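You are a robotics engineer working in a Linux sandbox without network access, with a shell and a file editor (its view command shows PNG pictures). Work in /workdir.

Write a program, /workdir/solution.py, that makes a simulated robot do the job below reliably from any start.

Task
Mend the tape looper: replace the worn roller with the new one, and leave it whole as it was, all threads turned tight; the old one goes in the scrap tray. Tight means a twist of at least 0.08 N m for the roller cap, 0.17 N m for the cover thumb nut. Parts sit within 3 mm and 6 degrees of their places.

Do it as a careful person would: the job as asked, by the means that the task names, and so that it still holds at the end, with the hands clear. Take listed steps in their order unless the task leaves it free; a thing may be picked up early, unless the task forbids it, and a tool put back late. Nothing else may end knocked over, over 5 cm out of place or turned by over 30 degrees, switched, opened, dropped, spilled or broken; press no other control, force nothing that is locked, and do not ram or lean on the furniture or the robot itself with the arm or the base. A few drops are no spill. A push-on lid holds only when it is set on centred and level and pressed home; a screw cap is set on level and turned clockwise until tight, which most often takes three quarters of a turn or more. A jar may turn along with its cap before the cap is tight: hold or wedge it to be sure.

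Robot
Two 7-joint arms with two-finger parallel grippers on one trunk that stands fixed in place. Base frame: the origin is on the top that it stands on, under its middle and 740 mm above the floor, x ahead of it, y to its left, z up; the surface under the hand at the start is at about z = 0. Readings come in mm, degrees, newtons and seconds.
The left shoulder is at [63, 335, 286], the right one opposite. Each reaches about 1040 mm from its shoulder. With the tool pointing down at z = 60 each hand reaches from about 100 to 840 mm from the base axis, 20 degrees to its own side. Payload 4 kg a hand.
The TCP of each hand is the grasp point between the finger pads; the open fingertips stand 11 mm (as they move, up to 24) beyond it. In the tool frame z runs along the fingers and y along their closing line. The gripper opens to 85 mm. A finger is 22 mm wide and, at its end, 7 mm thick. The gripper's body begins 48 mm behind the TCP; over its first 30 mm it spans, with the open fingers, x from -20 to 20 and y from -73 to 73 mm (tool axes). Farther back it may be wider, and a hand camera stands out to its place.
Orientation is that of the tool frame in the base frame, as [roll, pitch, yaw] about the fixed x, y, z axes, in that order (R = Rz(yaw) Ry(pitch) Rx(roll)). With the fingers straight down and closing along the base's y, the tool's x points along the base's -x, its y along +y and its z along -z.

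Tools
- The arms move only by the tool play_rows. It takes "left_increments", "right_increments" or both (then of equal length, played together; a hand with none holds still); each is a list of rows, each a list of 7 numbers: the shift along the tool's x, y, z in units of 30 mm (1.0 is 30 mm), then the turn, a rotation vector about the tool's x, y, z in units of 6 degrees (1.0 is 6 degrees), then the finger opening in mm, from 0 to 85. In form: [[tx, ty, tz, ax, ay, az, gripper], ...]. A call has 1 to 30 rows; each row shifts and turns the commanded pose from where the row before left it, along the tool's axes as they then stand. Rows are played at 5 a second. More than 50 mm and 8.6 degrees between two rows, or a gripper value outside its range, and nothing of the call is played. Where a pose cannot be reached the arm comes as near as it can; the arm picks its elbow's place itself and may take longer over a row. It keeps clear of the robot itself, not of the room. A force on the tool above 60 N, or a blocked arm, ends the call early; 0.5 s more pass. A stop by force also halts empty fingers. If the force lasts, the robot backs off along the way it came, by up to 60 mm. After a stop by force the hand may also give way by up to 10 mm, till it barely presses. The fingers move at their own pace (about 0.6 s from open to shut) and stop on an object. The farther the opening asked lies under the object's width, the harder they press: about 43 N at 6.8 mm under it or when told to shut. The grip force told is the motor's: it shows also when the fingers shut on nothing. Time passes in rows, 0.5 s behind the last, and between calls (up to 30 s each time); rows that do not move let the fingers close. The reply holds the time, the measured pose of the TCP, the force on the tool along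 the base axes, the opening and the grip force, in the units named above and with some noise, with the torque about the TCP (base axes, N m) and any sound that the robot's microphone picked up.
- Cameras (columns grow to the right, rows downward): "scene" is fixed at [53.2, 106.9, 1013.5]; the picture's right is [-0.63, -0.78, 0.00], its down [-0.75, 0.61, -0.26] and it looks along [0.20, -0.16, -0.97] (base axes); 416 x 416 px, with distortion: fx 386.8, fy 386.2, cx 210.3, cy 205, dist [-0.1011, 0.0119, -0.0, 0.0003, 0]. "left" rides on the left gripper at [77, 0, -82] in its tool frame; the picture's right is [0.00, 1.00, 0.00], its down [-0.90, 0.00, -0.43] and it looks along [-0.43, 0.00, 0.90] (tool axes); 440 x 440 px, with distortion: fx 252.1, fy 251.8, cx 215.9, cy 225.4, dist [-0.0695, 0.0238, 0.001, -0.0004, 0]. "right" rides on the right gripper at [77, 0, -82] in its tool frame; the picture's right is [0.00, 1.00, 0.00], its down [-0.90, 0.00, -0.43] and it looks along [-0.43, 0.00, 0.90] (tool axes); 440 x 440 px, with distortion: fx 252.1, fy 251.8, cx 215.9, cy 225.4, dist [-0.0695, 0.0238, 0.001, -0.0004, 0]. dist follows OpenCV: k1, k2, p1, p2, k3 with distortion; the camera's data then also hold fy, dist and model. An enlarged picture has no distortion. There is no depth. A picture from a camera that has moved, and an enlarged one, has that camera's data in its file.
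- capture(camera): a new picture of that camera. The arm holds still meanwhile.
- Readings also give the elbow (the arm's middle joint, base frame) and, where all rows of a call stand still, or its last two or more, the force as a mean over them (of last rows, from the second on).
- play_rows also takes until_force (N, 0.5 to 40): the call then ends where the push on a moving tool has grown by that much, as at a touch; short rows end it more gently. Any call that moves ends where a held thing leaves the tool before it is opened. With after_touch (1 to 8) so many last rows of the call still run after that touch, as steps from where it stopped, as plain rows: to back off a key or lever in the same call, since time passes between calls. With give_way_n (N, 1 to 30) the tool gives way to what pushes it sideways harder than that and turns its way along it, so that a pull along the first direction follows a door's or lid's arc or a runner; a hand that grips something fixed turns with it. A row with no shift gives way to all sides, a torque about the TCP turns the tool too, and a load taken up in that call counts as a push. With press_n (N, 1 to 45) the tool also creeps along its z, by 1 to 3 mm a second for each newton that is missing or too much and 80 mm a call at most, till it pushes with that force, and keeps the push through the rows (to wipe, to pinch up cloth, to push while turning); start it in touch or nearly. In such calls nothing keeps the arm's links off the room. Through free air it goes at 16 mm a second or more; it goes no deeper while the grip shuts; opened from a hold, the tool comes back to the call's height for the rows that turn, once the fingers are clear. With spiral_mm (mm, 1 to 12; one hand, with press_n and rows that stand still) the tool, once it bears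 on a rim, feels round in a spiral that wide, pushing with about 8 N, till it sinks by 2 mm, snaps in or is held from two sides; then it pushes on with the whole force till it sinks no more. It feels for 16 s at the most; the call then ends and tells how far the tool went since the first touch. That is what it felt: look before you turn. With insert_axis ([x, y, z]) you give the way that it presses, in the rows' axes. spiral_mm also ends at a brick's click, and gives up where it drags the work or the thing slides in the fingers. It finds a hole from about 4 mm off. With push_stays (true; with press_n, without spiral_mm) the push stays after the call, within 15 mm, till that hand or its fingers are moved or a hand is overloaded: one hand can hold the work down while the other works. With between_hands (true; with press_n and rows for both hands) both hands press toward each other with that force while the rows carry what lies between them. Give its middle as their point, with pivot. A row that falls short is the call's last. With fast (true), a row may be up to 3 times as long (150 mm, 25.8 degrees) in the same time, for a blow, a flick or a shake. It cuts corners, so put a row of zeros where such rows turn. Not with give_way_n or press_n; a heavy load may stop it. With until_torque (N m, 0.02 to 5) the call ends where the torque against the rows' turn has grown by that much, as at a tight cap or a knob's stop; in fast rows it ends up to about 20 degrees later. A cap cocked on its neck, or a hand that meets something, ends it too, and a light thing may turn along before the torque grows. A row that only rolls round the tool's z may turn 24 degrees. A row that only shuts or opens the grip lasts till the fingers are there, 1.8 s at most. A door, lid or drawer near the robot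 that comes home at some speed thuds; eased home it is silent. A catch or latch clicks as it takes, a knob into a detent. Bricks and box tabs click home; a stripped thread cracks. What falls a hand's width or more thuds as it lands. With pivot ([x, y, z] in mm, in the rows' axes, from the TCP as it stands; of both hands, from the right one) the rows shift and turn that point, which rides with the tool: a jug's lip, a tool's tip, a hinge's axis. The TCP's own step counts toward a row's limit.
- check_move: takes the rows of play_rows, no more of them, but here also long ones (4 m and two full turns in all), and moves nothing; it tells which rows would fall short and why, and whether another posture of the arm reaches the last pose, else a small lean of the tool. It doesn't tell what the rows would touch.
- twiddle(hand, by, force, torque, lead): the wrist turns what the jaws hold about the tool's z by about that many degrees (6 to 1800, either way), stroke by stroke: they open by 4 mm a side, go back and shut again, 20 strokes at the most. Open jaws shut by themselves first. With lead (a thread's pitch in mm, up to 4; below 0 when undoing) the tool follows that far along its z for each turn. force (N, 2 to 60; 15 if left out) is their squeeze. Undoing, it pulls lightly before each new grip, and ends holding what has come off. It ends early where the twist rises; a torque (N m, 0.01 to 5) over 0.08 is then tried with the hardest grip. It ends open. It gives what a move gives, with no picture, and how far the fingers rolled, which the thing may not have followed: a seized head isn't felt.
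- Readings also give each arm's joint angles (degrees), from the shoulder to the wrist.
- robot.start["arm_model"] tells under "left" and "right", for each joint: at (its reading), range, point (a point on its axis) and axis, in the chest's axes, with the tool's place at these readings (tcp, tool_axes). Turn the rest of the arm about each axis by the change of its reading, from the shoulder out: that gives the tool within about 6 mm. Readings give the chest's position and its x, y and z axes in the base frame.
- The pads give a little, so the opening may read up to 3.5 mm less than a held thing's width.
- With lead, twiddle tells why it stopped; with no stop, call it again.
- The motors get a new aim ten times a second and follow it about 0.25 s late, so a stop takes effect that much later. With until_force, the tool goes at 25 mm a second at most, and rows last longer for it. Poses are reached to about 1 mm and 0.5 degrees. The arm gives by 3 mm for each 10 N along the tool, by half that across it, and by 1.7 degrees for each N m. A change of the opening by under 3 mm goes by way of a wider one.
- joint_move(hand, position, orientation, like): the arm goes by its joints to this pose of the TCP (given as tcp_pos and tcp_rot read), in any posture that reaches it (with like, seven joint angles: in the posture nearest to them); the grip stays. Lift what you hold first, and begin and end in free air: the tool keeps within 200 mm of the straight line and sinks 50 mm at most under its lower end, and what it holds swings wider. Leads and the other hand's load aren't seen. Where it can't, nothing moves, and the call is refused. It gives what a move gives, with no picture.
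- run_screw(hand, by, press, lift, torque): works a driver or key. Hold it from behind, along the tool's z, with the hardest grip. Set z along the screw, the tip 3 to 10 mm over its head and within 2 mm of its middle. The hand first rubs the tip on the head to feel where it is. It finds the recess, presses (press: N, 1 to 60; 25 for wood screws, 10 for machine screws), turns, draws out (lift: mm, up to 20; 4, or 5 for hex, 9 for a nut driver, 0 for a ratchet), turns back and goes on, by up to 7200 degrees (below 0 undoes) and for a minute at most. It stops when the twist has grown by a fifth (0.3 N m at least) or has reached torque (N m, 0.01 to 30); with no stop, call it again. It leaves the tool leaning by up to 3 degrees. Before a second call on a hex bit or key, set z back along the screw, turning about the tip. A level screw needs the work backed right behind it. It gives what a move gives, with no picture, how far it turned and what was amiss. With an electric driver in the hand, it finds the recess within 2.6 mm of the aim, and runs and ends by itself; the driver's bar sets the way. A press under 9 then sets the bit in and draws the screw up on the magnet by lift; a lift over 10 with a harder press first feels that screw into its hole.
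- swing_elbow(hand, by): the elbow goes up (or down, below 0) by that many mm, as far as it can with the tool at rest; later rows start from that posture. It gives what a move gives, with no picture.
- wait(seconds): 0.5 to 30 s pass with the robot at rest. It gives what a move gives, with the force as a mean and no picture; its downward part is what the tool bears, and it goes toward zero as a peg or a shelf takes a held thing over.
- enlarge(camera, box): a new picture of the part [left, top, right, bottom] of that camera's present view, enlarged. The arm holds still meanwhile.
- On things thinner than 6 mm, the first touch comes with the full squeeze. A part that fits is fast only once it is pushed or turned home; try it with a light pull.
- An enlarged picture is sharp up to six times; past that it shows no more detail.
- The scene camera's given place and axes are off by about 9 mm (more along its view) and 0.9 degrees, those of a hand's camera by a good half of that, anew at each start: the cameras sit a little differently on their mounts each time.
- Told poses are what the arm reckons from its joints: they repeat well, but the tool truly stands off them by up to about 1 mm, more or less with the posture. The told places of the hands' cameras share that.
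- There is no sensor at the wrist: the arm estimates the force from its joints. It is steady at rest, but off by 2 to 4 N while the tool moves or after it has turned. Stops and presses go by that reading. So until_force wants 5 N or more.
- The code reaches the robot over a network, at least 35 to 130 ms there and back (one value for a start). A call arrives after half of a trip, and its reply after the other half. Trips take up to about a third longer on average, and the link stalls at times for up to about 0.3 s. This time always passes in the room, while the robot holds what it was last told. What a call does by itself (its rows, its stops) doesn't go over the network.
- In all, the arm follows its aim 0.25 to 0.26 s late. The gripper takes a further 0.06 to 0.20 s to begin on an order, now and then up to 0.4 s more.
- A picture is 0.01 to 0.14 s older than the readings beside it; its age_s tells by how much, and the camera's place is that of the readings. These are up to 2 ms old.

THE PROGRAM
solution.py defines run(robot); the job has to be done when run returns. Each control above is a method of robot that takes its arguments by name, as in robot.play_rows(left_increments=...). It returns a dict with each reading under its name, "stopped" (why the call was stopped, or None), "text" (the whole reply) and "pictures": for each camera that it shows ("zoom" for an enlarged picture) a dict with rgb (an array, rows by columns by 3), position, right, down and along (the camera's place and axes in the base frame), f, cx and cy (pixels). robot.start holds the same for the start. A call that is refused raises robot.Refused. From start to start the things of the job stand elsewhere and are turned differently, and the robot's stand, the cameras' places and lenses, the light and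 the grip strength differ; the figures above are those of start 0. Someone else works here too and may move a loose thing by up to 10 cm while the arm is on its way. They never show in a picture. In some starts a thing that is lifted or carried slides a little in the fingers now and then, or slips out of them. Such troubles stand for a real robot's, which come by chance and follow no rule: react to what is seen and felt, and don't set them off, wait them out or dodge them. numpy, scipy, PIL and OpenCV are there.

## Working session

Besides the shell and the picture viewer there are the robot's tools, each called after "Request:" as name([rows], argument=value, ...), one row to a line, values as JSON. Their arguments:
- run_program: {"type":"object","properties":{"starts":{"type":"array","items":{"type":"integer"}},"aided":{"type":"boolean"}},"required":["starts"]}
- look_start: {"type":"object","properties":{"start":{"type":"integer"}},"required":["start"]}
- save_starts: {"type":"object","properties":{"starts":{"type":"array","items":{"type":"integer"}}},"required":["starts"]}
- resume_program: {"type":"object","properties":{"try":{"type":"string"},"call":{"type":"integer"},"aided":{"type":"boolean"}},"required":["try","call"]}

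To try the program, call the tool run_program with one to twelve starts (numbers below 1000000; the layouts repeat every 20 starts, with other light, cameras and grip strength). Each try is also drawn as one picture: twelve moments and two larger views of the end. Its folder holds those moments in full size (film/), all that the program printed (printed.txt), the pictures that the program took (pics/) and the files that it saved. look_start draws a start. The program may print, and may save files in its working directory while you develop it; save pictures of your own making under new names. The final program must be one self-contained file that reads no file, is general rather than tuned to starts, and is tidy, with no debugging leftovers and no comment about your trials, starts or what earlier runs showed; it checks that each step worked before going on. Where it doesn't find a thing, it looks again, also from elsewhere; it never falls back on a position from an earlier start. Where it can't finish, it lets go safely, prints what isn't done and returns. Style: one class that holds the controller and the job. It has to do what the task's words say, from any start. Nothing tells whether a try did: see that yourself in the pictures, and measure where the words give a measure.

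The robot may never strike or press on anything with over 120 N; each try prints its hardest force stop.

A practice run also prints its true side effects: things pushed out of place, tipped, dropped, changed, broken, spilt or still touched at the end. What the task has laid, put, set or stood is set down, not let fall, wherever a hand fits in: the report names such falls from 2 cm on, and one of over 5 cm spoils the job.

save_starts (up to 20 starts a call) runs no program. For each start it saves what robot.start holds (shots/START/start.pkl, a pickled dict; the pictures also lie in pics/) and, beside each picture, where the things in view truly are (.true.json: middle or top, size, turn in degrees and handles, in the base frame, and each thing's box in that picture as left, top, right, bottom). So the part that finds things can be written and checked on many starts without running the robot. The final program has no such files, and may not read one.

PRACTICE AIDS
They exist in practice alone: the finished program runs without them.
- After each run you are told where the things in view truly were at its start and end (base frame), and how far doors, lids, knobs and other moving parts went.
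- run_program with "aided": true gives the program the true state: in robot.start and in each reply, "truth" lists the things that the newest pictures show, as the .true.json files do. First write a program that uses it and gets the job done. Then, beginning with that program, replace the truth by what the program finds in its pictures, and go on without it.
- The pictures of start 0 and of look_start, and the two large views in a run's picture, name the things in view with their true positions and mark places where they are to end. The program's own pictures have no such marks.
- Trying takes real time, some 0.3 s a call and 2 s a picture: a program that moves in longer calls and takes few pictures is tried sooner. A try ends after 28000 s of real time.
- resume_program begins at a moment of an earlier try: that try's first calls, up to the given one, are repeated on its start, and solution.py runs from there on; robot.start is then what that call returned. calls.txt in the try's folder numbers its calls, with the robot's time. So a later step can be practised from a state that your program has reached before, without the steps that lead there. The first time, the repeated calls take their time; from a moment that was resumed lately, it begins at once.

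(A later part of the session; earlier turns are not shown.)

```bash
        labels, _ = ndimage.label(ndimage.binary_opening(ndimage.binary_closing(red, iterations=2)))
        areas = np.bincount(labels.ravel())[1:] * (CELL / 2) ** 2
        for label in np.argsort(-areas)[:np.count_nonzero(areas > 2500)]:
            pose, size = self.rectangle(grid[labels == label + 1])
            if np.abs(size - 51).max() < 7:
                self.tray = pose
                return True
        return False

    def find_looper(self, view, shape):
        """Find the looper as the widest thing on the mat."""
        on_mat = (np.abs(self.to_plan(self.mat, TABLE)) < self.mat_size).all(-1)
        depth = ndimage.distance_transform_edt(on_mat & ~self.blue(view))
        middle = TABLE[depth >= 0.9 * depth.max()].mean(0)
        guesses = [self.pose(self.to_base(self.pose(middle, 0, yaw), [-BODY_X, -BODY_Y, 0]), 0, yaw)
                   for yaw in range(-180, 180, 4)]
        self.looper, score = self.find(view, shape, guesses, 60, 4, [20, 20, 5, 0.01, 0.01, 5])
        if score < 0.3:
            raise RuntimeError("the looper was not found")

    def track_looper(self, shape, span):
        """Find the looper from where the hand is and tell whether it was there."""
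        yaws = np.arange(-3, 4) * 2 if span < 60 else np.arange(-10, 11) * 3
        pose, score = self.find(self.look(), shape, self.variants(self.looper, yaws=yaws), span, 2.5,
                                [20, 20, 5, 0.01, 0.01, 5])
        if score > 0.3:
            self.looper = self.pose(pose, 0.0, pose[5])
        return score > 0.3

    def blocks(self, without=None):
        """Upright blocks (pose, half sizes, top) around all that stands on the table."""
        blocks = [(self.pose(self.to_base(self.looper, [x, y, 0]), 0, self.looper[5]), (a, b), top)
                  for x, y, a, b, top in LOOPER_BLOCKS]
        if self.tray is not None:
            blocks += [(self.pose(self.to_base(self.tray, [x, y, 0]), 0, self.tray[5]), (50 - abs(x), 50 - abs(y)),
                        TRAY_RIM_Z) for x, y in ((47, 0), (-47, 0), (0, 47), (0, -47))]
        for part in self.parts:
            if part.pose is None or part is without or part is self.held:
                continue
            if part is self.cover:
                blocks += [(part.pose, (32, 96), part.pose[2] + 2), (part.pose, (8, 30), part.pose[2] + 20)]
            else:
                blocks.append((part.pose, (0.45 * part.width,) * 2, part.pose[2] + part.half))
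        return blocks

    def ground(self, points, without=None):
        """The height of the flat surface under some points: table, mat, tray, deck or cover."""
        body = self.pose(self.to_base(self.looper, [BODY_X, BODY_Y, 0]), 0, self.looper[5])
        floors = [(self.mat, self.mat_size, MAT_Z), (body, (95, 125), DECK_Z)]
        if self.tray is not None:
            floors.append((self.tray, (48, 48), TRAY_FLOOR_Z))
        if self.cover.pose is not None and self.cover is not without and self.cover is not self.held:
            floors.append((self.cover.pose, (32, 96), self.cover.pose[2] + 2))
        return np.max([top * (np.abs(self.to_plan(pose, points)) < size).all(-1) for pose, size, top in floors], 0)

    def clearance(self, hand, opening, blocks):
        """The least distance between the hand and the blocks."""
        half = opening / 2
        solids = [((-11, 11), (side * half, side * (half + thick)), heights) for side in (-1, 1)
                  for thick, heights in ((7, (-TIP_LENGTH, -14)), (14, (-14, 10)), (26, (10, 48)))]
        solids += [((-20, 20), (-68, 68), (48, 78)), ((-45, 45), (-50, 50), (78, 90)),
                   ((-102, -45), (-28, 28), (58, 70))]
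        points = self.to_base(hand, np.vstack([
            list(product(*(np.linspace(a, b, 2 + int(abs(b - a) / 9)) for a, b in solid))) for solid in solids]))
        gaps = [np.c_[np.abs(self.to_plan(pose, points)) - size, points[:, 2] - top] for pose, size, top in blocks]
        return min(np.linalg.norm(np.maximum(gap, 0), axis=1).min() for gap in gaps)

    def best_stance(self, hands, part, opening, least_room=2.0):
        """Of some hand poses, the most upright, unstrained and roomy one that the arm can take."""
        behind_mat = self.pose(self.to_base(self.mat, [self.mat_size[0] + 150, 0, 0]), 0, self.mat[5])
        blocks = self.blocks(part) + [(behind_mat, (140, 300), 60), (behind_mat, (115, 300), 265)]
        rated = []
        for hand in filter(self.in_reach, hands):
            room = self.clearance(hand, opening, blocks)
            if room >= least_room:
                rated.append((self.tilt(hand) + abs(hand[5] - self.easy_yaw(hand)) / 30 - 2 * min(room, 14), hand))
        rated.sort(key=lambda entry: entry[0])
        return next((hand for _, hand in rated[:12] if self.can_travel(hand)), None)

    def yaws(self, xy, along=None):
        """The yaws that the hand can take above xy; with along, only those parallel to that yaw."""
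        easy = self.easy_yaw(xy)
        turns = np.arange(-120, 121, 15) if along is None else self.wrap(along - easy + np.array([0, 180]))
        return [easy + turn for turn in turns if abs(turn) <= 125]

    # ------------------------------------------------------------------ finding parts

    def seat(self, part):
        """The pose that a part has when it is fitted."""
        return self.pose(self.to_base(self.looper, part.post), part.seat, self.looper[5])

    def calibrate(self):
        """Find the hand camera's true place on the hand from views of both nuts from several sides."""
        sights = []

        def solve():
            def errors(x):
                places, strays = x[6:10].reshape(2, 2), x[10:].reshape(-1, 3)
                off = [self.misfit(self.view(picture, x[:6]),
                                   self.pose(places[nut], self.nuts[nut].seat) + np.r_[strays[stand], 0, 0, 0], edges)
                       for stand, nut, picture, edges in sights]
                return np.r_[0.4 * np.concatenate(off), x[:3] / 6, x[3:6] / 0.6, x[10:] / 0.3]

            start = np.r_[self.corrections["right"], self.nuts[0].pose[:2], self.nuts[1].pose[:2],
                          np.zeros(3 * (sights[-1][0] + 1))]
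            x = least_squares(errors, least_squares(errors, start, max_nfev=8).x, loss="soft_l1", max_nfev=8).x
            self.corrections["right"] = x[:6]
            self.place_looper(x[6:8], x[8:10])
            return np.abs(x[10:]).max()

        stands = [((0, 1), 235, -90), ((0, 1), 235, 90), ((1,), 168, 90), ((1,), 168, -90),
                  ((0,), 168, 70), ((0,), 168, -110)]
        for stand, (seen, height, turn) in enumerate(stands):
            above = np.mean([self.seat(self.nuts[nut]) for nut in seen], 0)
            self.travel(self.pose(above, height, self.easy_yaw(above) + turn))
            if len(seen) == 2 and not self.track_looper(WHOLE, 55):
                raise RuntimeError("the hand camera does not show the looper")
            for nut in seen:
                guess = self.seat(self.nuts[nut])
                view = self.look(at=guess, radius=28)
                self.nuts[nut].pose, score = self.find(view, NUT, self.variants(guess, (-6, 0, 6)), 9, 0.6,
                                                       [5, 5, 5, 0.3, 0.3, 0.01])
                if score < GOOD_MATCH:
                    raise RuntimeError("a thumb nut was not made out")
                sights.append((stand, nut, view.picture, self.edges(view, NUT, self.nuts[nut].pose, 2.0)))
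            if stand == 1:
                solve()
        if solve() > 1.5:
            raise RuntimeError("the views of the thumb nuts do not agree")

    def place_looper(self, right_stud, left_stud):
        dx, dy = left_stud[:2] - right_stud[:2]
        self.looper = self.pose((right_stud[:2] + left_stud[:2]) / 2, 0.0, np.degrees(np.arctan2(-dx, dy)))

    def sight_post(self, post, shape, turn=0.0):
        """Measure the top of a stud or of the pin from above, and move the looper's place with it."""
        for attempt in range(4):
            if attempt == 2:
                self.travel(self.pose(self.looper, OVERVIEW_Z, self.easy_yaw(self.looper)))
                self.track_looper(DECK, 120)
            guess = self.pose(self.to_base(self.looper, post), post[2])
            self.travel(self.pose(guess, post[2] + 79, self.easy_yaw(guess) + self.wrap(turn - 70 * attempt, 240)))
            pose, score = self.find(self.look(at=self.raised(guess, -8), radius=22), shape, [guess], 5, 0.25,
                                    [3, 3, 0.05, 0.01, 0.01, 0.01])
            if score > GOOD_MATCH:
                self.looper[:2] += (pose - guess)[:2]
                return pose
        raise RuntimeError("a post of the looper was not made out")

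    def looks_like(self, view, part, pose):
        """Whether the face seen at a pose has the part's colour."""
        angles = np.linspace(0, 2 * np.pi, 24)
        face = np.c_[np.cos(angles), np.sin(angles), 0 * angles] * 0.35 * part.width + [0, 0, part.half]
        red, _, blue = np.median(np.nan_to_num(self.colours(view, self.to_base(pose, face)[None])[0]), 0) + 8
        return part.warmth[0] < np.log(red / blue) < part.warmth[1]

    def examine(self, part, guess, span, camera="right"):
        """Look closely for a part near a guessed pose, however it lies; give its pose or None."""
        if part is self.cover:
            pose, score = self.find(self.look(camera), COVER, self.variants(guess, yaws=(-4, -2, 0, 2, 4)), span, 1.2,
                                    [9, 9, 1, 0.5, 0.5, 5])
            return pose if score > 0.35 else None
        view = self.look(camera, guess, part.width / 2 + 9 + span)
        step = max(0.6, span / 18)
        fits = [self.find(view, part.shape, [self.pose(guess, guess[2])], span, step, [5, 5, 1, 0.3, 0.3, 0.01])]
        if fits[0][1] < 0.62:
            lies = [self.pose(guess, guess[2] + 5 * (lean == 90), yaw, lean)
                    for lean in (14, 28, 42, 90) for yaw in range(0, 360, 15)]
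            lies += [self.pose(guess, guess[2] + z, 0, lean) for z in (-9, 0, 9) for lean in (0, 179)]
            for side, shape in ((1, part.shape), (-1, part.under)):
                shown = [lie for lie in lies if side * (view.eye - lie[:3]) @ self.frame(lie)[:3, 2] > 0]
                if shape:
                    pose, score = self.find(view, shape, shown, span, 1.5 * step, [5, 5, 4, 8, 8, 0.01])
                    fits.append((pose, score - 0.06))
        pose, score = max(fits, key=lambda fit: fit[1])
        taken = any(other is not part and other.shape is part.shape and other.warmth == part.warmth
                    and self.apart(other.pose, pose) < 15 for other in self.parts if other.pose is not None)
        return pose if score > GOOD_MATCH and not taken and self.looks_like(view, part, pose) else None

    def spots(self, view, part):
        """Poses at which a view shows something that may be the part, the likeliest first."""
        if part is self.cover:
            levels = [z + part.half - part.pose[2] for z in (MAT_Z, 98, STUD_TOP_Z)]
            guesses = self.variants(self.pose(part.pose, part.pose[2], part.pose[5]), levels, range(-88, 90, 4))
            return [self.find(view, COVER, guesses, 132, 4, [20, 20, 6, 6, 6, 5])[0]]
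        heights = self.ground(TABLE) + part.half
        plan = cv2.blur(self.plan(view, heights + 4), (4, 4))
        reach = (part.width / 2 + 11) / CELL
        contrasts = [np.linalg.norm(plan - np.roll(plan, (round(reach * np.cos(a)), round(reach * np.sin(a))), (0, 1)),
                                    axis=2) for a in np.linspace(0, 2 * np.pi, 12, endpoint=False)]
        merit = np.sort(np.nan_to_num(contrasts), axis=0)[2]
        merit[self.to_plan(self.mat, TABLE)[..., 0] > self.mat_size[0] + 20] = 0
        if part.pose is not None:
            merit /= 1 + np.linalg.norm(TABLE - part.pose[:2], axis=2) / 250
        cells = np.argwhere((merit == ndimage.maximum_filter(merit, 11)) & (merit > 0.12))
        cells = sorted(map(tuple, cells), key=lambda cell: -merit[cell])[:7]
        return [self.pose(TABLE[cell], heights[cell]) for cell in cells]

    def hunt(self, part):
        """Search for a part: around where it was, then with the scene camera, then all over the mat."""
        stations = [part.pose] * (part.pose is not None) + [None]
        stations += [self.to_base(self.mat, [0, y, 0]) for y in (-280, -100, 80, 220)]
        for station in stations:
            camera = "scene" if station is None else "right"
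            self.travel(RIGHT_REST if station is None else self.overview(station))
            guesses = self.spots(self.look(camera), part)
            if part.pose is not None and self.apart(part.pose, self.seat(part)) < 15:
                guesses.insert(0, self.raised(self.seat(part), PITCH * (part.turns - part.wound / 360)))
            for guess in guesses:
                pose = self.examine(part, guess, 15, camera)
                if pose is not None:
                    part.pose = pose
                    return
        raise RuntimeError(f"the {part.name} was not found")

    def overview(self, xy):
        """A high pose, as nearly above xy as the arm easily reaches."""
        way = np.array([np.clip(xy[0], 220, self.mat[0] + 90), xy[1]]) - SHOULDER[:2]
        above = SHOULDER[:2] + way * np.clip(np.linalg.norm(way), 220, 600) / np.linalg.norm(way)
        return self.pose(above, OVERVIEW_Z, self.easy_yaw(above))

    def held_pose(self, part):
        return self.pose_of(self.frame(self.hand()) @ part.in_hand, part.pose[5])

    def take_hold(self, part):
        self.held = part
        part.in_hand = np.linalg.inv(self.frame(self.hand())) @ self.frame(part.pose)
        part.in_hand[1, 3] = 0.0

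    @staticmethod
    def slant(part):
        """The angle about the fingers' closing line by which a held part is off the hand's axis."""
        return float(np.degrees(np.arctan2(part.in_hand[0, 2], part.in_hand[2, 2])))

    def sight_held(self, part):
        """Measure how the held part sits between the fingers."""
        expected, hand = self.held_pose(part), self.hand()
        view = self.look() if part is self.cover else self.look(at=expected, radius=part.width / 2 + 14)
        spin = 3 if part is self.cover else 0.01
        pose, score = self.find(view, part.shape, [expected], 2, 0.5, [1, 1, 0.3, 0.7, 0.7, spin])
        slid = [self.pose_of(self.frame(self.pose(expected, expected[2] + z, hand[5], lean) * [1, 1, 1, 1, 1, 0])
                             @ self.frame(expected * [0, 0, 0, 1, 1, 1]), expected[5])
                for z in (-9, -6, -3, 0, 3) for lean in (-20, -12, -5, 0, 5, 12, 20)]
        loose, loose_score = self.find(view, part.shape, slid, 7, 0.7, [4, 4, 4, 6, 6, spin])
        if loose_score > score + 0.04:
            pose, score = loose, loose_score
        if score < 0.3:
            raise RuntimeError(f"the {part.name} was not made out between the fingers")
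        if part is self.cover:
            ends = [self.look(at=self.to_base(pose, [0, y, 2]), radius=42) for y in (-STUD_Y, STUD_Y)]
            pose = self.refine(ends, COVER, pose, [1, 1, 1, 1, 0.5, 1])
        part.in_hand = np.linalg.inv(self.frame(hand)) @ self.frame(pose)

    def sits_well(self, part):
        x, _, z = part.in_hand[:3, 3]
        return abs(self.slant(part)) < 6 and abs(x) < 5 and -2.5 < -z - part.hold < 5

    # ------------------------------------------------------------------ handling parts

    def grasp_pose(self, part):
        """A hand pose for gripping a part across its width, leaning where the reach calls for it."""
        pose, tilt = part.pose, self.tilt(part.pose)
        if part is self.cover:
            yaws = self.yaws(pose, pose[5] + 90)
        else:
            yaws = self.yaws(pose, np.degrees(np.arctan2(-pose[3], pose[4])) if 8 < tilt < 172 else None)
        hands = []
        for yaw, lean in product(yaws, (0, -12, 12, -20, 20, -28, 28, -38, 38)):
            sine, cosine = np.sin(np.radians(lean)), np.cos(np.radians(lean))
            tip = [-7 * sine, 0, part.hold - TIP_LENGTH + TIP_HALF_WIDTH * abs(sine)]
            place = self.to_base(self.pose(pose, pose[2], yaw), tip + TIP_LENGTH * np.array([sine, 0, cosine]))
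            hands.append(self.pose(place, place[2], yaw, lean))
        hand = self.best_stance(hands, part, part.width + 10)
        if hand is None:
            raise RuntimeError(f"the hand cannot get at the {part.name}")
        return hand

    def approach(self, part):
        """Hover over a part that has just been seen from there; give the pose for gripping it."""
        self.fingers(part.width + 16)
        for _ in range(5):
            if part.pose is None:
                self.hunt(part)
            hand, before = self.grasp_pose(part), part.pose
            self.travel(self.raised(hand, 70 if part is self.cover else 42))
            pose = self.examine(part, before, 12)
            if pose is None:
                self.hunt(part)
                continue
            part.pose = pose
            if np.linalg.norm((pose - before)[:3]) < 5 and self.tilt(pose - before) < 8:
                return hand + (pose - before) * [1, 1, 1, 0, 0, part is self.cover]
        raise RuntimeError(f"the {part.name} was not where it had been seen")

    def descend(self, hand):
        """Bring the open fingers down around a part."""
        self.settle(self.raised(hand, 22))
        for _ in range(2):
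            if not self.move(hand, 5.0, until_force=9):
                return self.settle(hand)
        raise RuntimeError("the fingers met something on their way down")

    def fetch(self, part):
        """Take a part in hand from wherever it is, unscrewing it if it sits on its thread."""
        if self.held is part:
            return
        hand = self.approach(part)
        self.fingers(part.width + 10)
        if part.wound > 0 or (part.turns and self.apart(part.pose, self.seat(part)) < 3):
            self.unscrew(part)
        else:
            self.descend(hand)
            self.grip(part)
            self.take_hold(part)
        for _ in range(3):
            if not self.move(self.raised(self.aim, hand[2] + 27 - self.aim[2]), 4.0, until_force=10):
                return
        self.release(part)
        raise RuntimeError(f"the {part.name} does not come up")

    def stroke(self, part, way, squeeze, first=False):
        """Grip a threaded part afresh and turn it one stroke on (way 1) or off (way -1)."""
        hand = self.pose(part.pose, part.pose[2] + part.hold, self.easy_yaw(part.pose) + way * STROKE / 2)
        if first:
            self.descend(hand)
        else:
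            self.release(part, 7.0)
            self.move(hand)
        self.grip(part, squeeze)
        turn = STROKE if way < 0 else min(STROKE, 360 * part.turns - 100 - part.wound)
        sink = way * PITCH * (turn if way > 0 else min(turn, part.wound)) / 360
        self.move(hand - [0, 0, sink, 0, 0, way * turn])
        part.wound = max(0.0, part.wound + way * turn)
        part.pose = self.raised(part.pose, -sink)

    def unscrew(self, part):
        """Turn a part off its thread, until a light pull lifts it."""
        self.looper[:2] += (part.pose - self.seat(part))[:2]
        strokes = int((part.wound + 60) // STROKE) + 1
        for count in range(strokes + 10):
            self.stroke(part, -1, 4.5 if 0 < count < strokes else 8.0, first=count == 0)
            if count + 1 < strokes:
                continue
            self.grip(part)
            self.take_hold(part)
            low = self.aim
            if not self.move(self.raised(low, 6), 1.5, until_force=7):
                return
            self.held = None
            self.move(low)
            part.pose = self.raised(part.pose, 0.5 * PITCH * STROKE / 360)
        raise RuntimeError(f"the {part.name} does not come off its thread")

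    def placing_poses(self, part, xy, floor, leans=(0,)):
        """Hand poses that stand the held part on a floor at xy, upright or leaning as given."""
        along = self.mat[5] + 90 if part is self.cover else None
        hands = []
        for yaw, lean in product(self.yaws(xy, along), leans):
            if part is self.cover and abs(yaw - self.aim[5]) > 90:
                continue
            hand = self.pose((0, 0), 0, yaw, lean - (self.slant(part) if abs(self.slant(part)) > 3 else 0))
            height = floor + part.half + part.width / 2 * abs(np.sin(np.radians(lean)))
            hand[:3] = np.r_[xy[:2], height] - self.to_base(hand, part.in_hand[:3, 3])
            hands.append(hand)
        return hands

    def set_down(self, part, hand):
        """Lower the held part until it stands, and let go."""
        self.travel(self.raised(hand, 16))
        self.lower(hand[2], 2.0)
        if self.aim[2] > hand[2] + 9:
            self.bare_mat &= np.linalg.norm(TABLE - hand[:2], axis=2) > 20
            raise RuntimeError(f"something is in the way of the {part.name}")
        pose = self.held_pose(part)
        self.release(part, 9.0)
        part.pose = self.pose(pose, self.ground(pose, part) + part.half, pose[5])
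        self.move(self.raised(self.aim, 42), 15.0, pause=1)

    def park(self, part):
        """Stand the held part on a free piece of the mat."""
        self.travel(self.route(self.aim)[0])
        free = self.bare_mat.copy()
        for pose, size, top in self.blocks(part):
            free &= ~(np.abs(self.to_plan(pose, TABLE)) < np.add(size, 22 if top > 50 else 6)).all(-1)
        seen_free = free & self.blue(self.look("scene"))
        needs = [(45, 110), (38, 102)] if part is self.cover else [(42, 42), (30, 30)]
        distance = np.linalg.norm(TABLE - self.aim[:2], axis=2)
        strain = np.maximum(np.abs(np.linalg.norm(TABLE - SHOULDER[:2], axis=2) - 480) - 170, 0)
        for need, area in product(needs, (seen_free, free)):
            fits = ndimage.minimum_filter(area, [2 * int(half / CELL) + 1 for half in need])
            for _ in range(8):
                if not fits.any():
                    break
                xy = TABLE[fits][(distance + 4 * strain)[fits].argmin()]
                hand = self.best_stance(self.placing_poses(part, xy, MAT_Z), part, part.width + 10, 10.0)
                if hand is not None:
                    return self.set_down(part, hand)
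                fits &= np.linalg.norm(TABLE - xy, axis=2) > 30
        raise RuntimeError(f"there is no room to put the {part.name} down")

    def fetch_square(self, part):
        """Get a part square in the hand, standing it on the mat for a new grip where needed."""
        for _ in range(4):
            self.fetch(part)
            self.sight_held(part)
            if self.sits_well(part):
                return
            self.park(part)
        raise RuntimeError(f"the {part.name} does not sit square in the fingers")

    def slide_on(self, part, top):
        """Lower the held part over the post(s) at the pose top, down to its seat or its thread."""
        entry = self.raised(top, part.half)
        depth = entry[2] - part.seat - PITCH * part.turns
        for attempt in range(3):
            self.move(self.hand_for(part, self.raised(entry, 14)), 20.0, pause=1)
            self.sight_held(part)
            if not self.sits_well(part):
                raise RuntimeError(f"the {part.name} has shifted in the fingers")
            hand = self.hand_for(part, entry)
            self.settle(self.raised(hand, 2.5))
            touched = self.lower(hand[2] - depth, 1.2, 5.5)
            if attempt and part is not self.cover and self.hand()[2] > hand[2] - 1.8:
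                self.play(self.rows([self.aim] * 5), press_n=6, spiral_mm=3)
                self.aim = self.hand()
            if touched and abs(self.hand()[2] - (hand[2] - depth)) < 1.8:
                part.pose = self.raised(entry, -depth)
                return
            self.move(self.raised(self.aim, hand[2] + 5 - self.aim[2]), 4.0)
        raise RuntimeError(f"the {part.name} does not slide on")

    def hand_for(self, part, pose):
        """The hand pose that holds the part upright at a pose; only the cover's yaw matters."""
        yaw = self.aim[5]
        if part is self.cover:
            yaw += self.wrap(pose[5] - self.pose_of(part.in_hand)[5] - yaw, 180.0)
        slant = self.slant(part)
        hand = self.pose((0, 0), 0, yaw, -slant if abs(slant) > (0.6 if part is self.cover else 1.5) else 0)
        foot = part.in_hand @ [0, 0, -part.half, 1]
        hand[:3] = pose[:3] - [0, 0, part.half] - self.to_base(hand, foot[:3])
        return hand

    def screw_on(self, part):
        """Start the held part on its thread, run it down with a light grip and tighten it."""
        start = self.frame(self.raised(self.aim, -1.0))
        axis = self.pose(self.to_base(self.aim, part.in_hand[:3, 3]), 0.0)
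        from_axis = np.linalg.inv(self.frame(axis)) @ start
        poses = [self.pose_of(self.frame(axis - [0, 0, PITCH * turn / 360, 0, 0, turn]) @ from_axis, self.aim[5] - turn)
                 for turn in np.linspace(0, STROKE, 29)]
        self.grip(part, 5.0)
        rows, self.aim = self.rows([self.aim, *poses]), poses[-1]
        self.held, part.wound = None, STROKE
        self.play(rows)
        part.pose = self.raised(part.pose, -PITCH * STROKE / 360)
        self.release(part, 10.0)
        self.settle(self.pose(part.pose, part.pose[2] + part.hold, self.easy_yaw(part.pose)))
        while part.wound < 360 * part.turns - 130:
            self.stroke(part, 1, 4.0)
        self.tighten(part)

    def tighten(self, part):
        self.release(part, 8.0)
        self.settle(self.pose(part.pose, part.pose[2] + part.hold, self.easy_yaw(part.pose) + 90))
        for _ in range(4):
            self.state = self.robot.twiddle(hand="right", by=540, force=15, torque=part.torque, lead=PITCH)
            self.aim, self.opening = self.hand(), self.state["right_opening"]
            if "torque asked for" in (self.state["stopped"] or ""):
                part.wound = 360.0 * part.turns
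                return
        raise RuntimeError(f"the {part.name} does not get tight")

    def check_seated(self, part):
        """Rise from a fitted part and see that it is level and down on its seat."""
        self.move(self.raised(self.aim, 70 if part is self.cover else 42), 12.0, pause=1)
        seat = self.seat(part)
        for turn in (0, 60, -60):
            if turn:
                self.travel(self.pose(seat, self.aim[2], self.easy_yaw(seat) + turn))
            view = self.look() if part is self.cover else self.look(at=seat, radius=part.width / 2 + 14)
            part.pose, score = self.find(view, part.shape, self.variants(seat, (0, 3, 6)), 4, 0.5, [2, 2, 3, 2, 2, 1])
            off = part.pose - seat
            if score > 0.4 and abs(off[2]) < 1.5 and np.hypot(*off[:2]) < 2.5 and self.tilt(off) < 4:
                return
        raise RuntimeError(f"the {part.name} is not down on its seat")

    # ------------------------------------------------------------------ the job

    def clear_view(self):
        """Take both arms out of the scene camera's view of the mat."""
        left = self.hand("left", 0.0)
        high, rest = np.r_[left[:2], LEFT_REST[2], left[3:]], np.r_[LEFT_REST, left[3:]]
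        rest[5] -= np.sign(self.state["left_joint angles"][6]) * 45
        self.robot.play_rows(left_increments=self.rows([*np.linspace(left, high, 6), *np.linspace(high, rest, 22)[1:]]))
        self.move(np.r_[self.aim[:2], RIGHT_REST[2], self.aim[3:]])
        angles = Rotation.from_matrix((self.frame(RIGHT_REST) @ TOOL_AXES)[:3, :3]).as_euler("xyz", degrees=True)
        self.state = self.robot.joint_move(hand="right", position=RIGHT_REST[:3].tolist(),
                                           orientation=angles.tolist(), like=WORK_POSTURE)
        self.aim = RIGHT_REST.copy()

    def survey(self):
        """Find the mat, the looper, the tray and the new roller, and calibrate the cameras."""
        self.travel(RIGHT_REST)
        view = self.look("scene")
        self.find_mat(view)
        self.find_looper(view, WHOLE)
        as_seen = self.frame(self.looper)
        self.looper[2] = 0.0
        self.calibrate()
        told = self.camera_frame(view.picture)
        truly = self.frame(self.looper) @ np.linalg.inv(as_seen) @ told @ self.frame(self.corrections["scene"])
        self.corrections["scene"] = self.pose_of(np.linalg.inv(told) @ truly)
        view = self.view(view.picture, self.corrections["scene"])
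        self.find_mat(view)
        self.find_tray(view)
        for part in (*self.nuts, self.cover, self.cap, self.worn):
            part.pose = self.seat(part)

    def take_off(self, part):
        self.fetch(part)
        self.park(part)

    def in_tray(self, part):
        return self.tray is not None and np.abs(self.to_plan(self.tray, part.pose)).max() < 36 and part.pose[2] < 33

    def scrap(self, part):
        """Stand a part in the scrap tray."""
        self.fetch(part)
        for attempt in range(4):
            if attempt % 2 or self.tray is None:
                self.travel(self.pose(self.to_base(self.mat, [40, -300, 0]), TRAVEL_Z, -120))
                self.find_tray(self.look("scene"))
            if self.tray is not None:
                self.travel(self.raised(self.overview(self.tray), 200 - OVERVIEW_Z))
                if self.find_tray(self.look()):
                    break
        else:
            raise RuntimeError("the scrap tray was not found")
        hands = self.placing_poses(part, self.tray, TRAY_FLOOR_Z, (0, -7, 7, -14, 14, -22, 22, -32, 32))
        hand = self.best_stance(hands, part, part.width + 9)
        if hand is None:
            raise RuntimeError("the hand cannot get into the scrap tray")
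        self.set_down(part, hand)
        pose = self.examine(part, part.pose, 12)
        if pose is not None:
            part.pose = pose
        if pose is None or not self.in_tray(part):
            raise RuntimeError(f"the {part.name} is not seen in the tray")

    def fit(self, part):
        """Put a round part on its post, and screw it tight if it has a thread."""
        self.fetch_square(part)
        turn = STROKE / 2 if part.turns else 0.0
        top = self.sight_post(part.post, part.post_shape, turn)
        self.travel(self.pose(top, self.aim[2], self.easy_yaw(top) + turn))
        self.slide_on(part, top)
        if part.turns:
            self.screw_on(part)
        self.release(part)
        self.check_seated(part)

    def fit_cover(self, part):
        if self.held:
            self.park(part)
        self.place_looper(*(self.sight_post(nut.post, STUD) for nut in self.nuts))
        self.fetch_square(part)
        top = self.pose(self.looper, STUD_TOP_Z, self.looper[5])
        self.travel(self.hand_for(part, self.raised(top, 28)))
        self.slide_on(part, top)
        self.release(part, 20.0)
        self.check_seated(part)

    def back_off(self):
        """After a setback, free the empty fingers and rise clear of the work."""
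        if not self.held and self.state["right_opening"] > 5:
            self.fingers(min(85.0, self.state["right_opening"] + 6))
        self.aim = self.hand()
        self.move(self.route(self.aim)[0], 10.0)

    def carry_out(self, step, *parts):
        """Do a step, trying anew after setbacks; tell whether it was done."""
        for attempt in range(6):
            try:
                if attempt:
                    self.back_off()
                step(*parts)
                return True
            except (RuntimeError, self.robot.Refused) as setback:
                print(f"Setback: {setback}.")
        return False

    def withdraw(self):
        """Put down whatever is held and take the hand clear."""
        self.back_off()
        if self.held:
            self.park(self.held)
        self.travel(self.overview(self.aim))

    def run(self):
        steps = [("move the arms aside", self.clear_view), ("find the looper", self.survey),
                 ("find the new roller", self.hunt, self.new)]
        steps += [(f"take off the {part.name}", self.take_off, part) for part in (*self.nuts, self.cover, self.cap)]
        steps += [("put the worn roller in the scrap tray", self.scrap, self.worn),
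                  ("fit the new roller", self.fit, self.new), ("screw the roller cap tight", self.fit, self.cap),
                  ("put the cover back", self.fit_cover, self.cover)]
        steps += [(f"screw the {nut.name} tight", self.fit, nut) for nut in self.nuts]
        while steps and self.carry_out(*steps[0][1:]):
            steps.pop(0)
        if not self.carry_out(self.withdraw):
            steps.append(("take the hand clear",))
        print(f"Not done: {'; '.join(step[0] for step in steps)}." if steps else "The tape looper is mended.")


def run(robot):
    LooperRepair(robot).run()
E
cat > dev/wrap.py <<'E'

# ---------------- development wrapper ----------------
import builtins, time, pickle, sys, traceback
np.set_printoptions(suppress=True, precision=2, linewidth=200)
def log(*a):
    with open('log.txt','a') as f: builtins.print(*a,file=f)
def print(*a):
    log('PRINT',*a); builtins.print(*a)
NAMES={id(v):k for k,v in list(globals().items()) if isinstance(v,list)}
class Spy:
    def __init__(s,r): s.r=r; s.start=r.start; s.Refused=r.Refused; s.n=0; s.t0=time.time(); s.truth=None
    def __getattr__(s,name):
        def f(**k):
            o=getattr(s.r,name)(**k); s.n+=1
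            who='/'.join(fr.name for fr in traceback.extract_stack()[:-1] if fr.name in vars(LooperRepair) and fr.name not in('run','carry_out','play'))
            if name in('capture','enlarge'):
                s.truth=o.get('truth')
                for p in o['pictures'].values(): p['n']=s.n
            elif name=='check_move':
                if 'fall short' in o['text']: log(s.n,'CHECK',who,o['text'][:200])
            else:
                kk=' '.join(f'{a}={b}' for a,b in k.items() if 'increments' not in a and a!='hand')
                extra=[l[:150] for l in o['text'].split('\n') if not l.startswith(('left_','right_','chest','time','stopped','left joints','right joints'))]
                old=s.job.state; s.job.state=o; h=s.job.hand(); s.job.state=old
                log(s.n,'CALL',who,kk,'t',o['time'],'w%.0f'%(time.time()-s.t0),h.round(1),'F',o['right_force'],'Tz',o['right_wrist_torque'][2],'g',o['right_opening'],o['right_grip_force'],'J',[round(a) for a in o['right_joint angles']],(o['stopped'] or '').replace('the force on the tool changed by as much as was asked','FORCE').split('; the commanded')[0][:200],*extra)
            return o
        return f
class Dev(LooperRepair):
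    def find(s,view,shape,guesses,span,step,slack):
        t=time.process_time(); pose,score=super().find(view,shape,guesses,span,step,slack)
        who=sys._getframe(1).f_code.co_name; n=view.picture.get('n'); s.k=getattr(s,'k',0)+1
        tr=[t for t in (s.robot.truth or []) if 'centre' in t and np.hypot(*(np.array(t['centre'][:2])-pose[:2]))<12]
        log(n,'FIND',s.k,who,NAMES.get(id(shape)),len(guesses),'guess',guesses[0][:3].round(1),'->',pose,'score %.2f'%score,'cpu %.1f'%(time.process_time()-t),[(t['name'][-6:],t['centre'],t['tilt']) for t in tr] or '')
        pickle.dump(dict(picture=view.picture,eye=view.eye,axes=view.axes,who=who,shape=NAMES.get(id(shape)),args=(guesses,span,step,slack),pose=pose,score=score,hand=s.hand(),truth=s.robot.truth),open(f'f{s.k:03d}.pkl','wb'))
        return pose,score
    def sight_held(s,part):
        b=s.pose_of(part.in_hand); super().sight_held(part); log(s.robot.n,'HELD',part.name,b,'->',s.pose_of(part.in_hand))
    def find_tray(s,view):
        ok=super().find_tray(view); log(s.robot.n,'TRAY',ok,s.tray); return ok
    def carry_out(s,step,*parts):
        log(s.robot.n,'STEP',step.__name__,*[p.name for p in parts],'t',s.state['time'],'looper',s.looper)
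        st={k:getattr(s,k) for k in('aim','opening','corrections','mount','looper','tray','mat','mat_size','bare_mat','lenses')}
        st['parts']=[(p.pose,p.wound) for p in s.parts]; pickle.dump(st,open(f'state{s.robot.n}.pkl','wb'))
        if step.__name__==STOP_AT: raise SystemExit
        ok=super().carry_out(step,*parts)
        if step.__name__=='survey': log('CAL',s.corrections,'mat',s.mat,s.mat_size)
        return ok
STOP_AT=None
def run(robot):
    spy=Spy(robot); job=spy.job=Dev(spy)
    try: job.run()
    except SystemExit: pass
    except Exception: log(traceback.format_exc()); raise
E
cat > dev/t_scene.py <<'E'
import sys,pickle,json,time; sys.path.insert(0,'/workdir/dev')
from main import *
np.set_printoptions(suppress=True, precision=1, linewidth=200)
for s in range(20):
    st=pickle.load(open(f'/workdir/shots/{s}/start.pkl','rb')); j=LooperRepair(SimpleNamespace(start=st))
    tr={t['name']:np.array(t['centre']) for t in json.load(open(f'/workdir/shots/{s}/pics/000_scene.true.json'))['things'] if 'centre' in t}
    v=j.view(st['pictures']['scene'],np.zeros(6)); t=time.time()
    of=j.find; sc=[]
    j.find=lambda *a:(r:=of(*a),sc.append(r[1]))[0]
    j.find_mat(v); j.find_looper(v,WHOLE); off=j.looper[:2]-tr['roller cover'][:2]
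    ok=j.find_tray(v); sp=j.spots(v,j.new)
    print(s,'loop',off,j.looper[[2,5]],'%.2f'%sc[0],'mat',j.mat[:2]-off-tr['repair project board'][:2],j.mat_size,'tray',ok and j.tray[:2]-off-tr['scrap tray'][:2],'roller',sp[0][:2]-off-tr['new roller'][:2],'%.1fs'%(time.time()-t))
E
python3 dev/t_scene.py
```

```text
Traceback (most recent call last):
  File "/workdir/dev/t_scene.py", line 12, in <module>
    print(s,'loop',off,j.looper[[2,5]],'%.2f'%sc[0],'mat',j.mat[:2]-off-tr['repair project board'][:2],j.mat_size,'tray',ok and j.tray[:2]-off-tr['scrap tray'][:2],'roller',sp[0][:2]-off-tr['new roller'][:2],'%.1fs'%(time.time()-t))
                                                                                                                                                                             ~~^^^
IndexError: list index out of range
```

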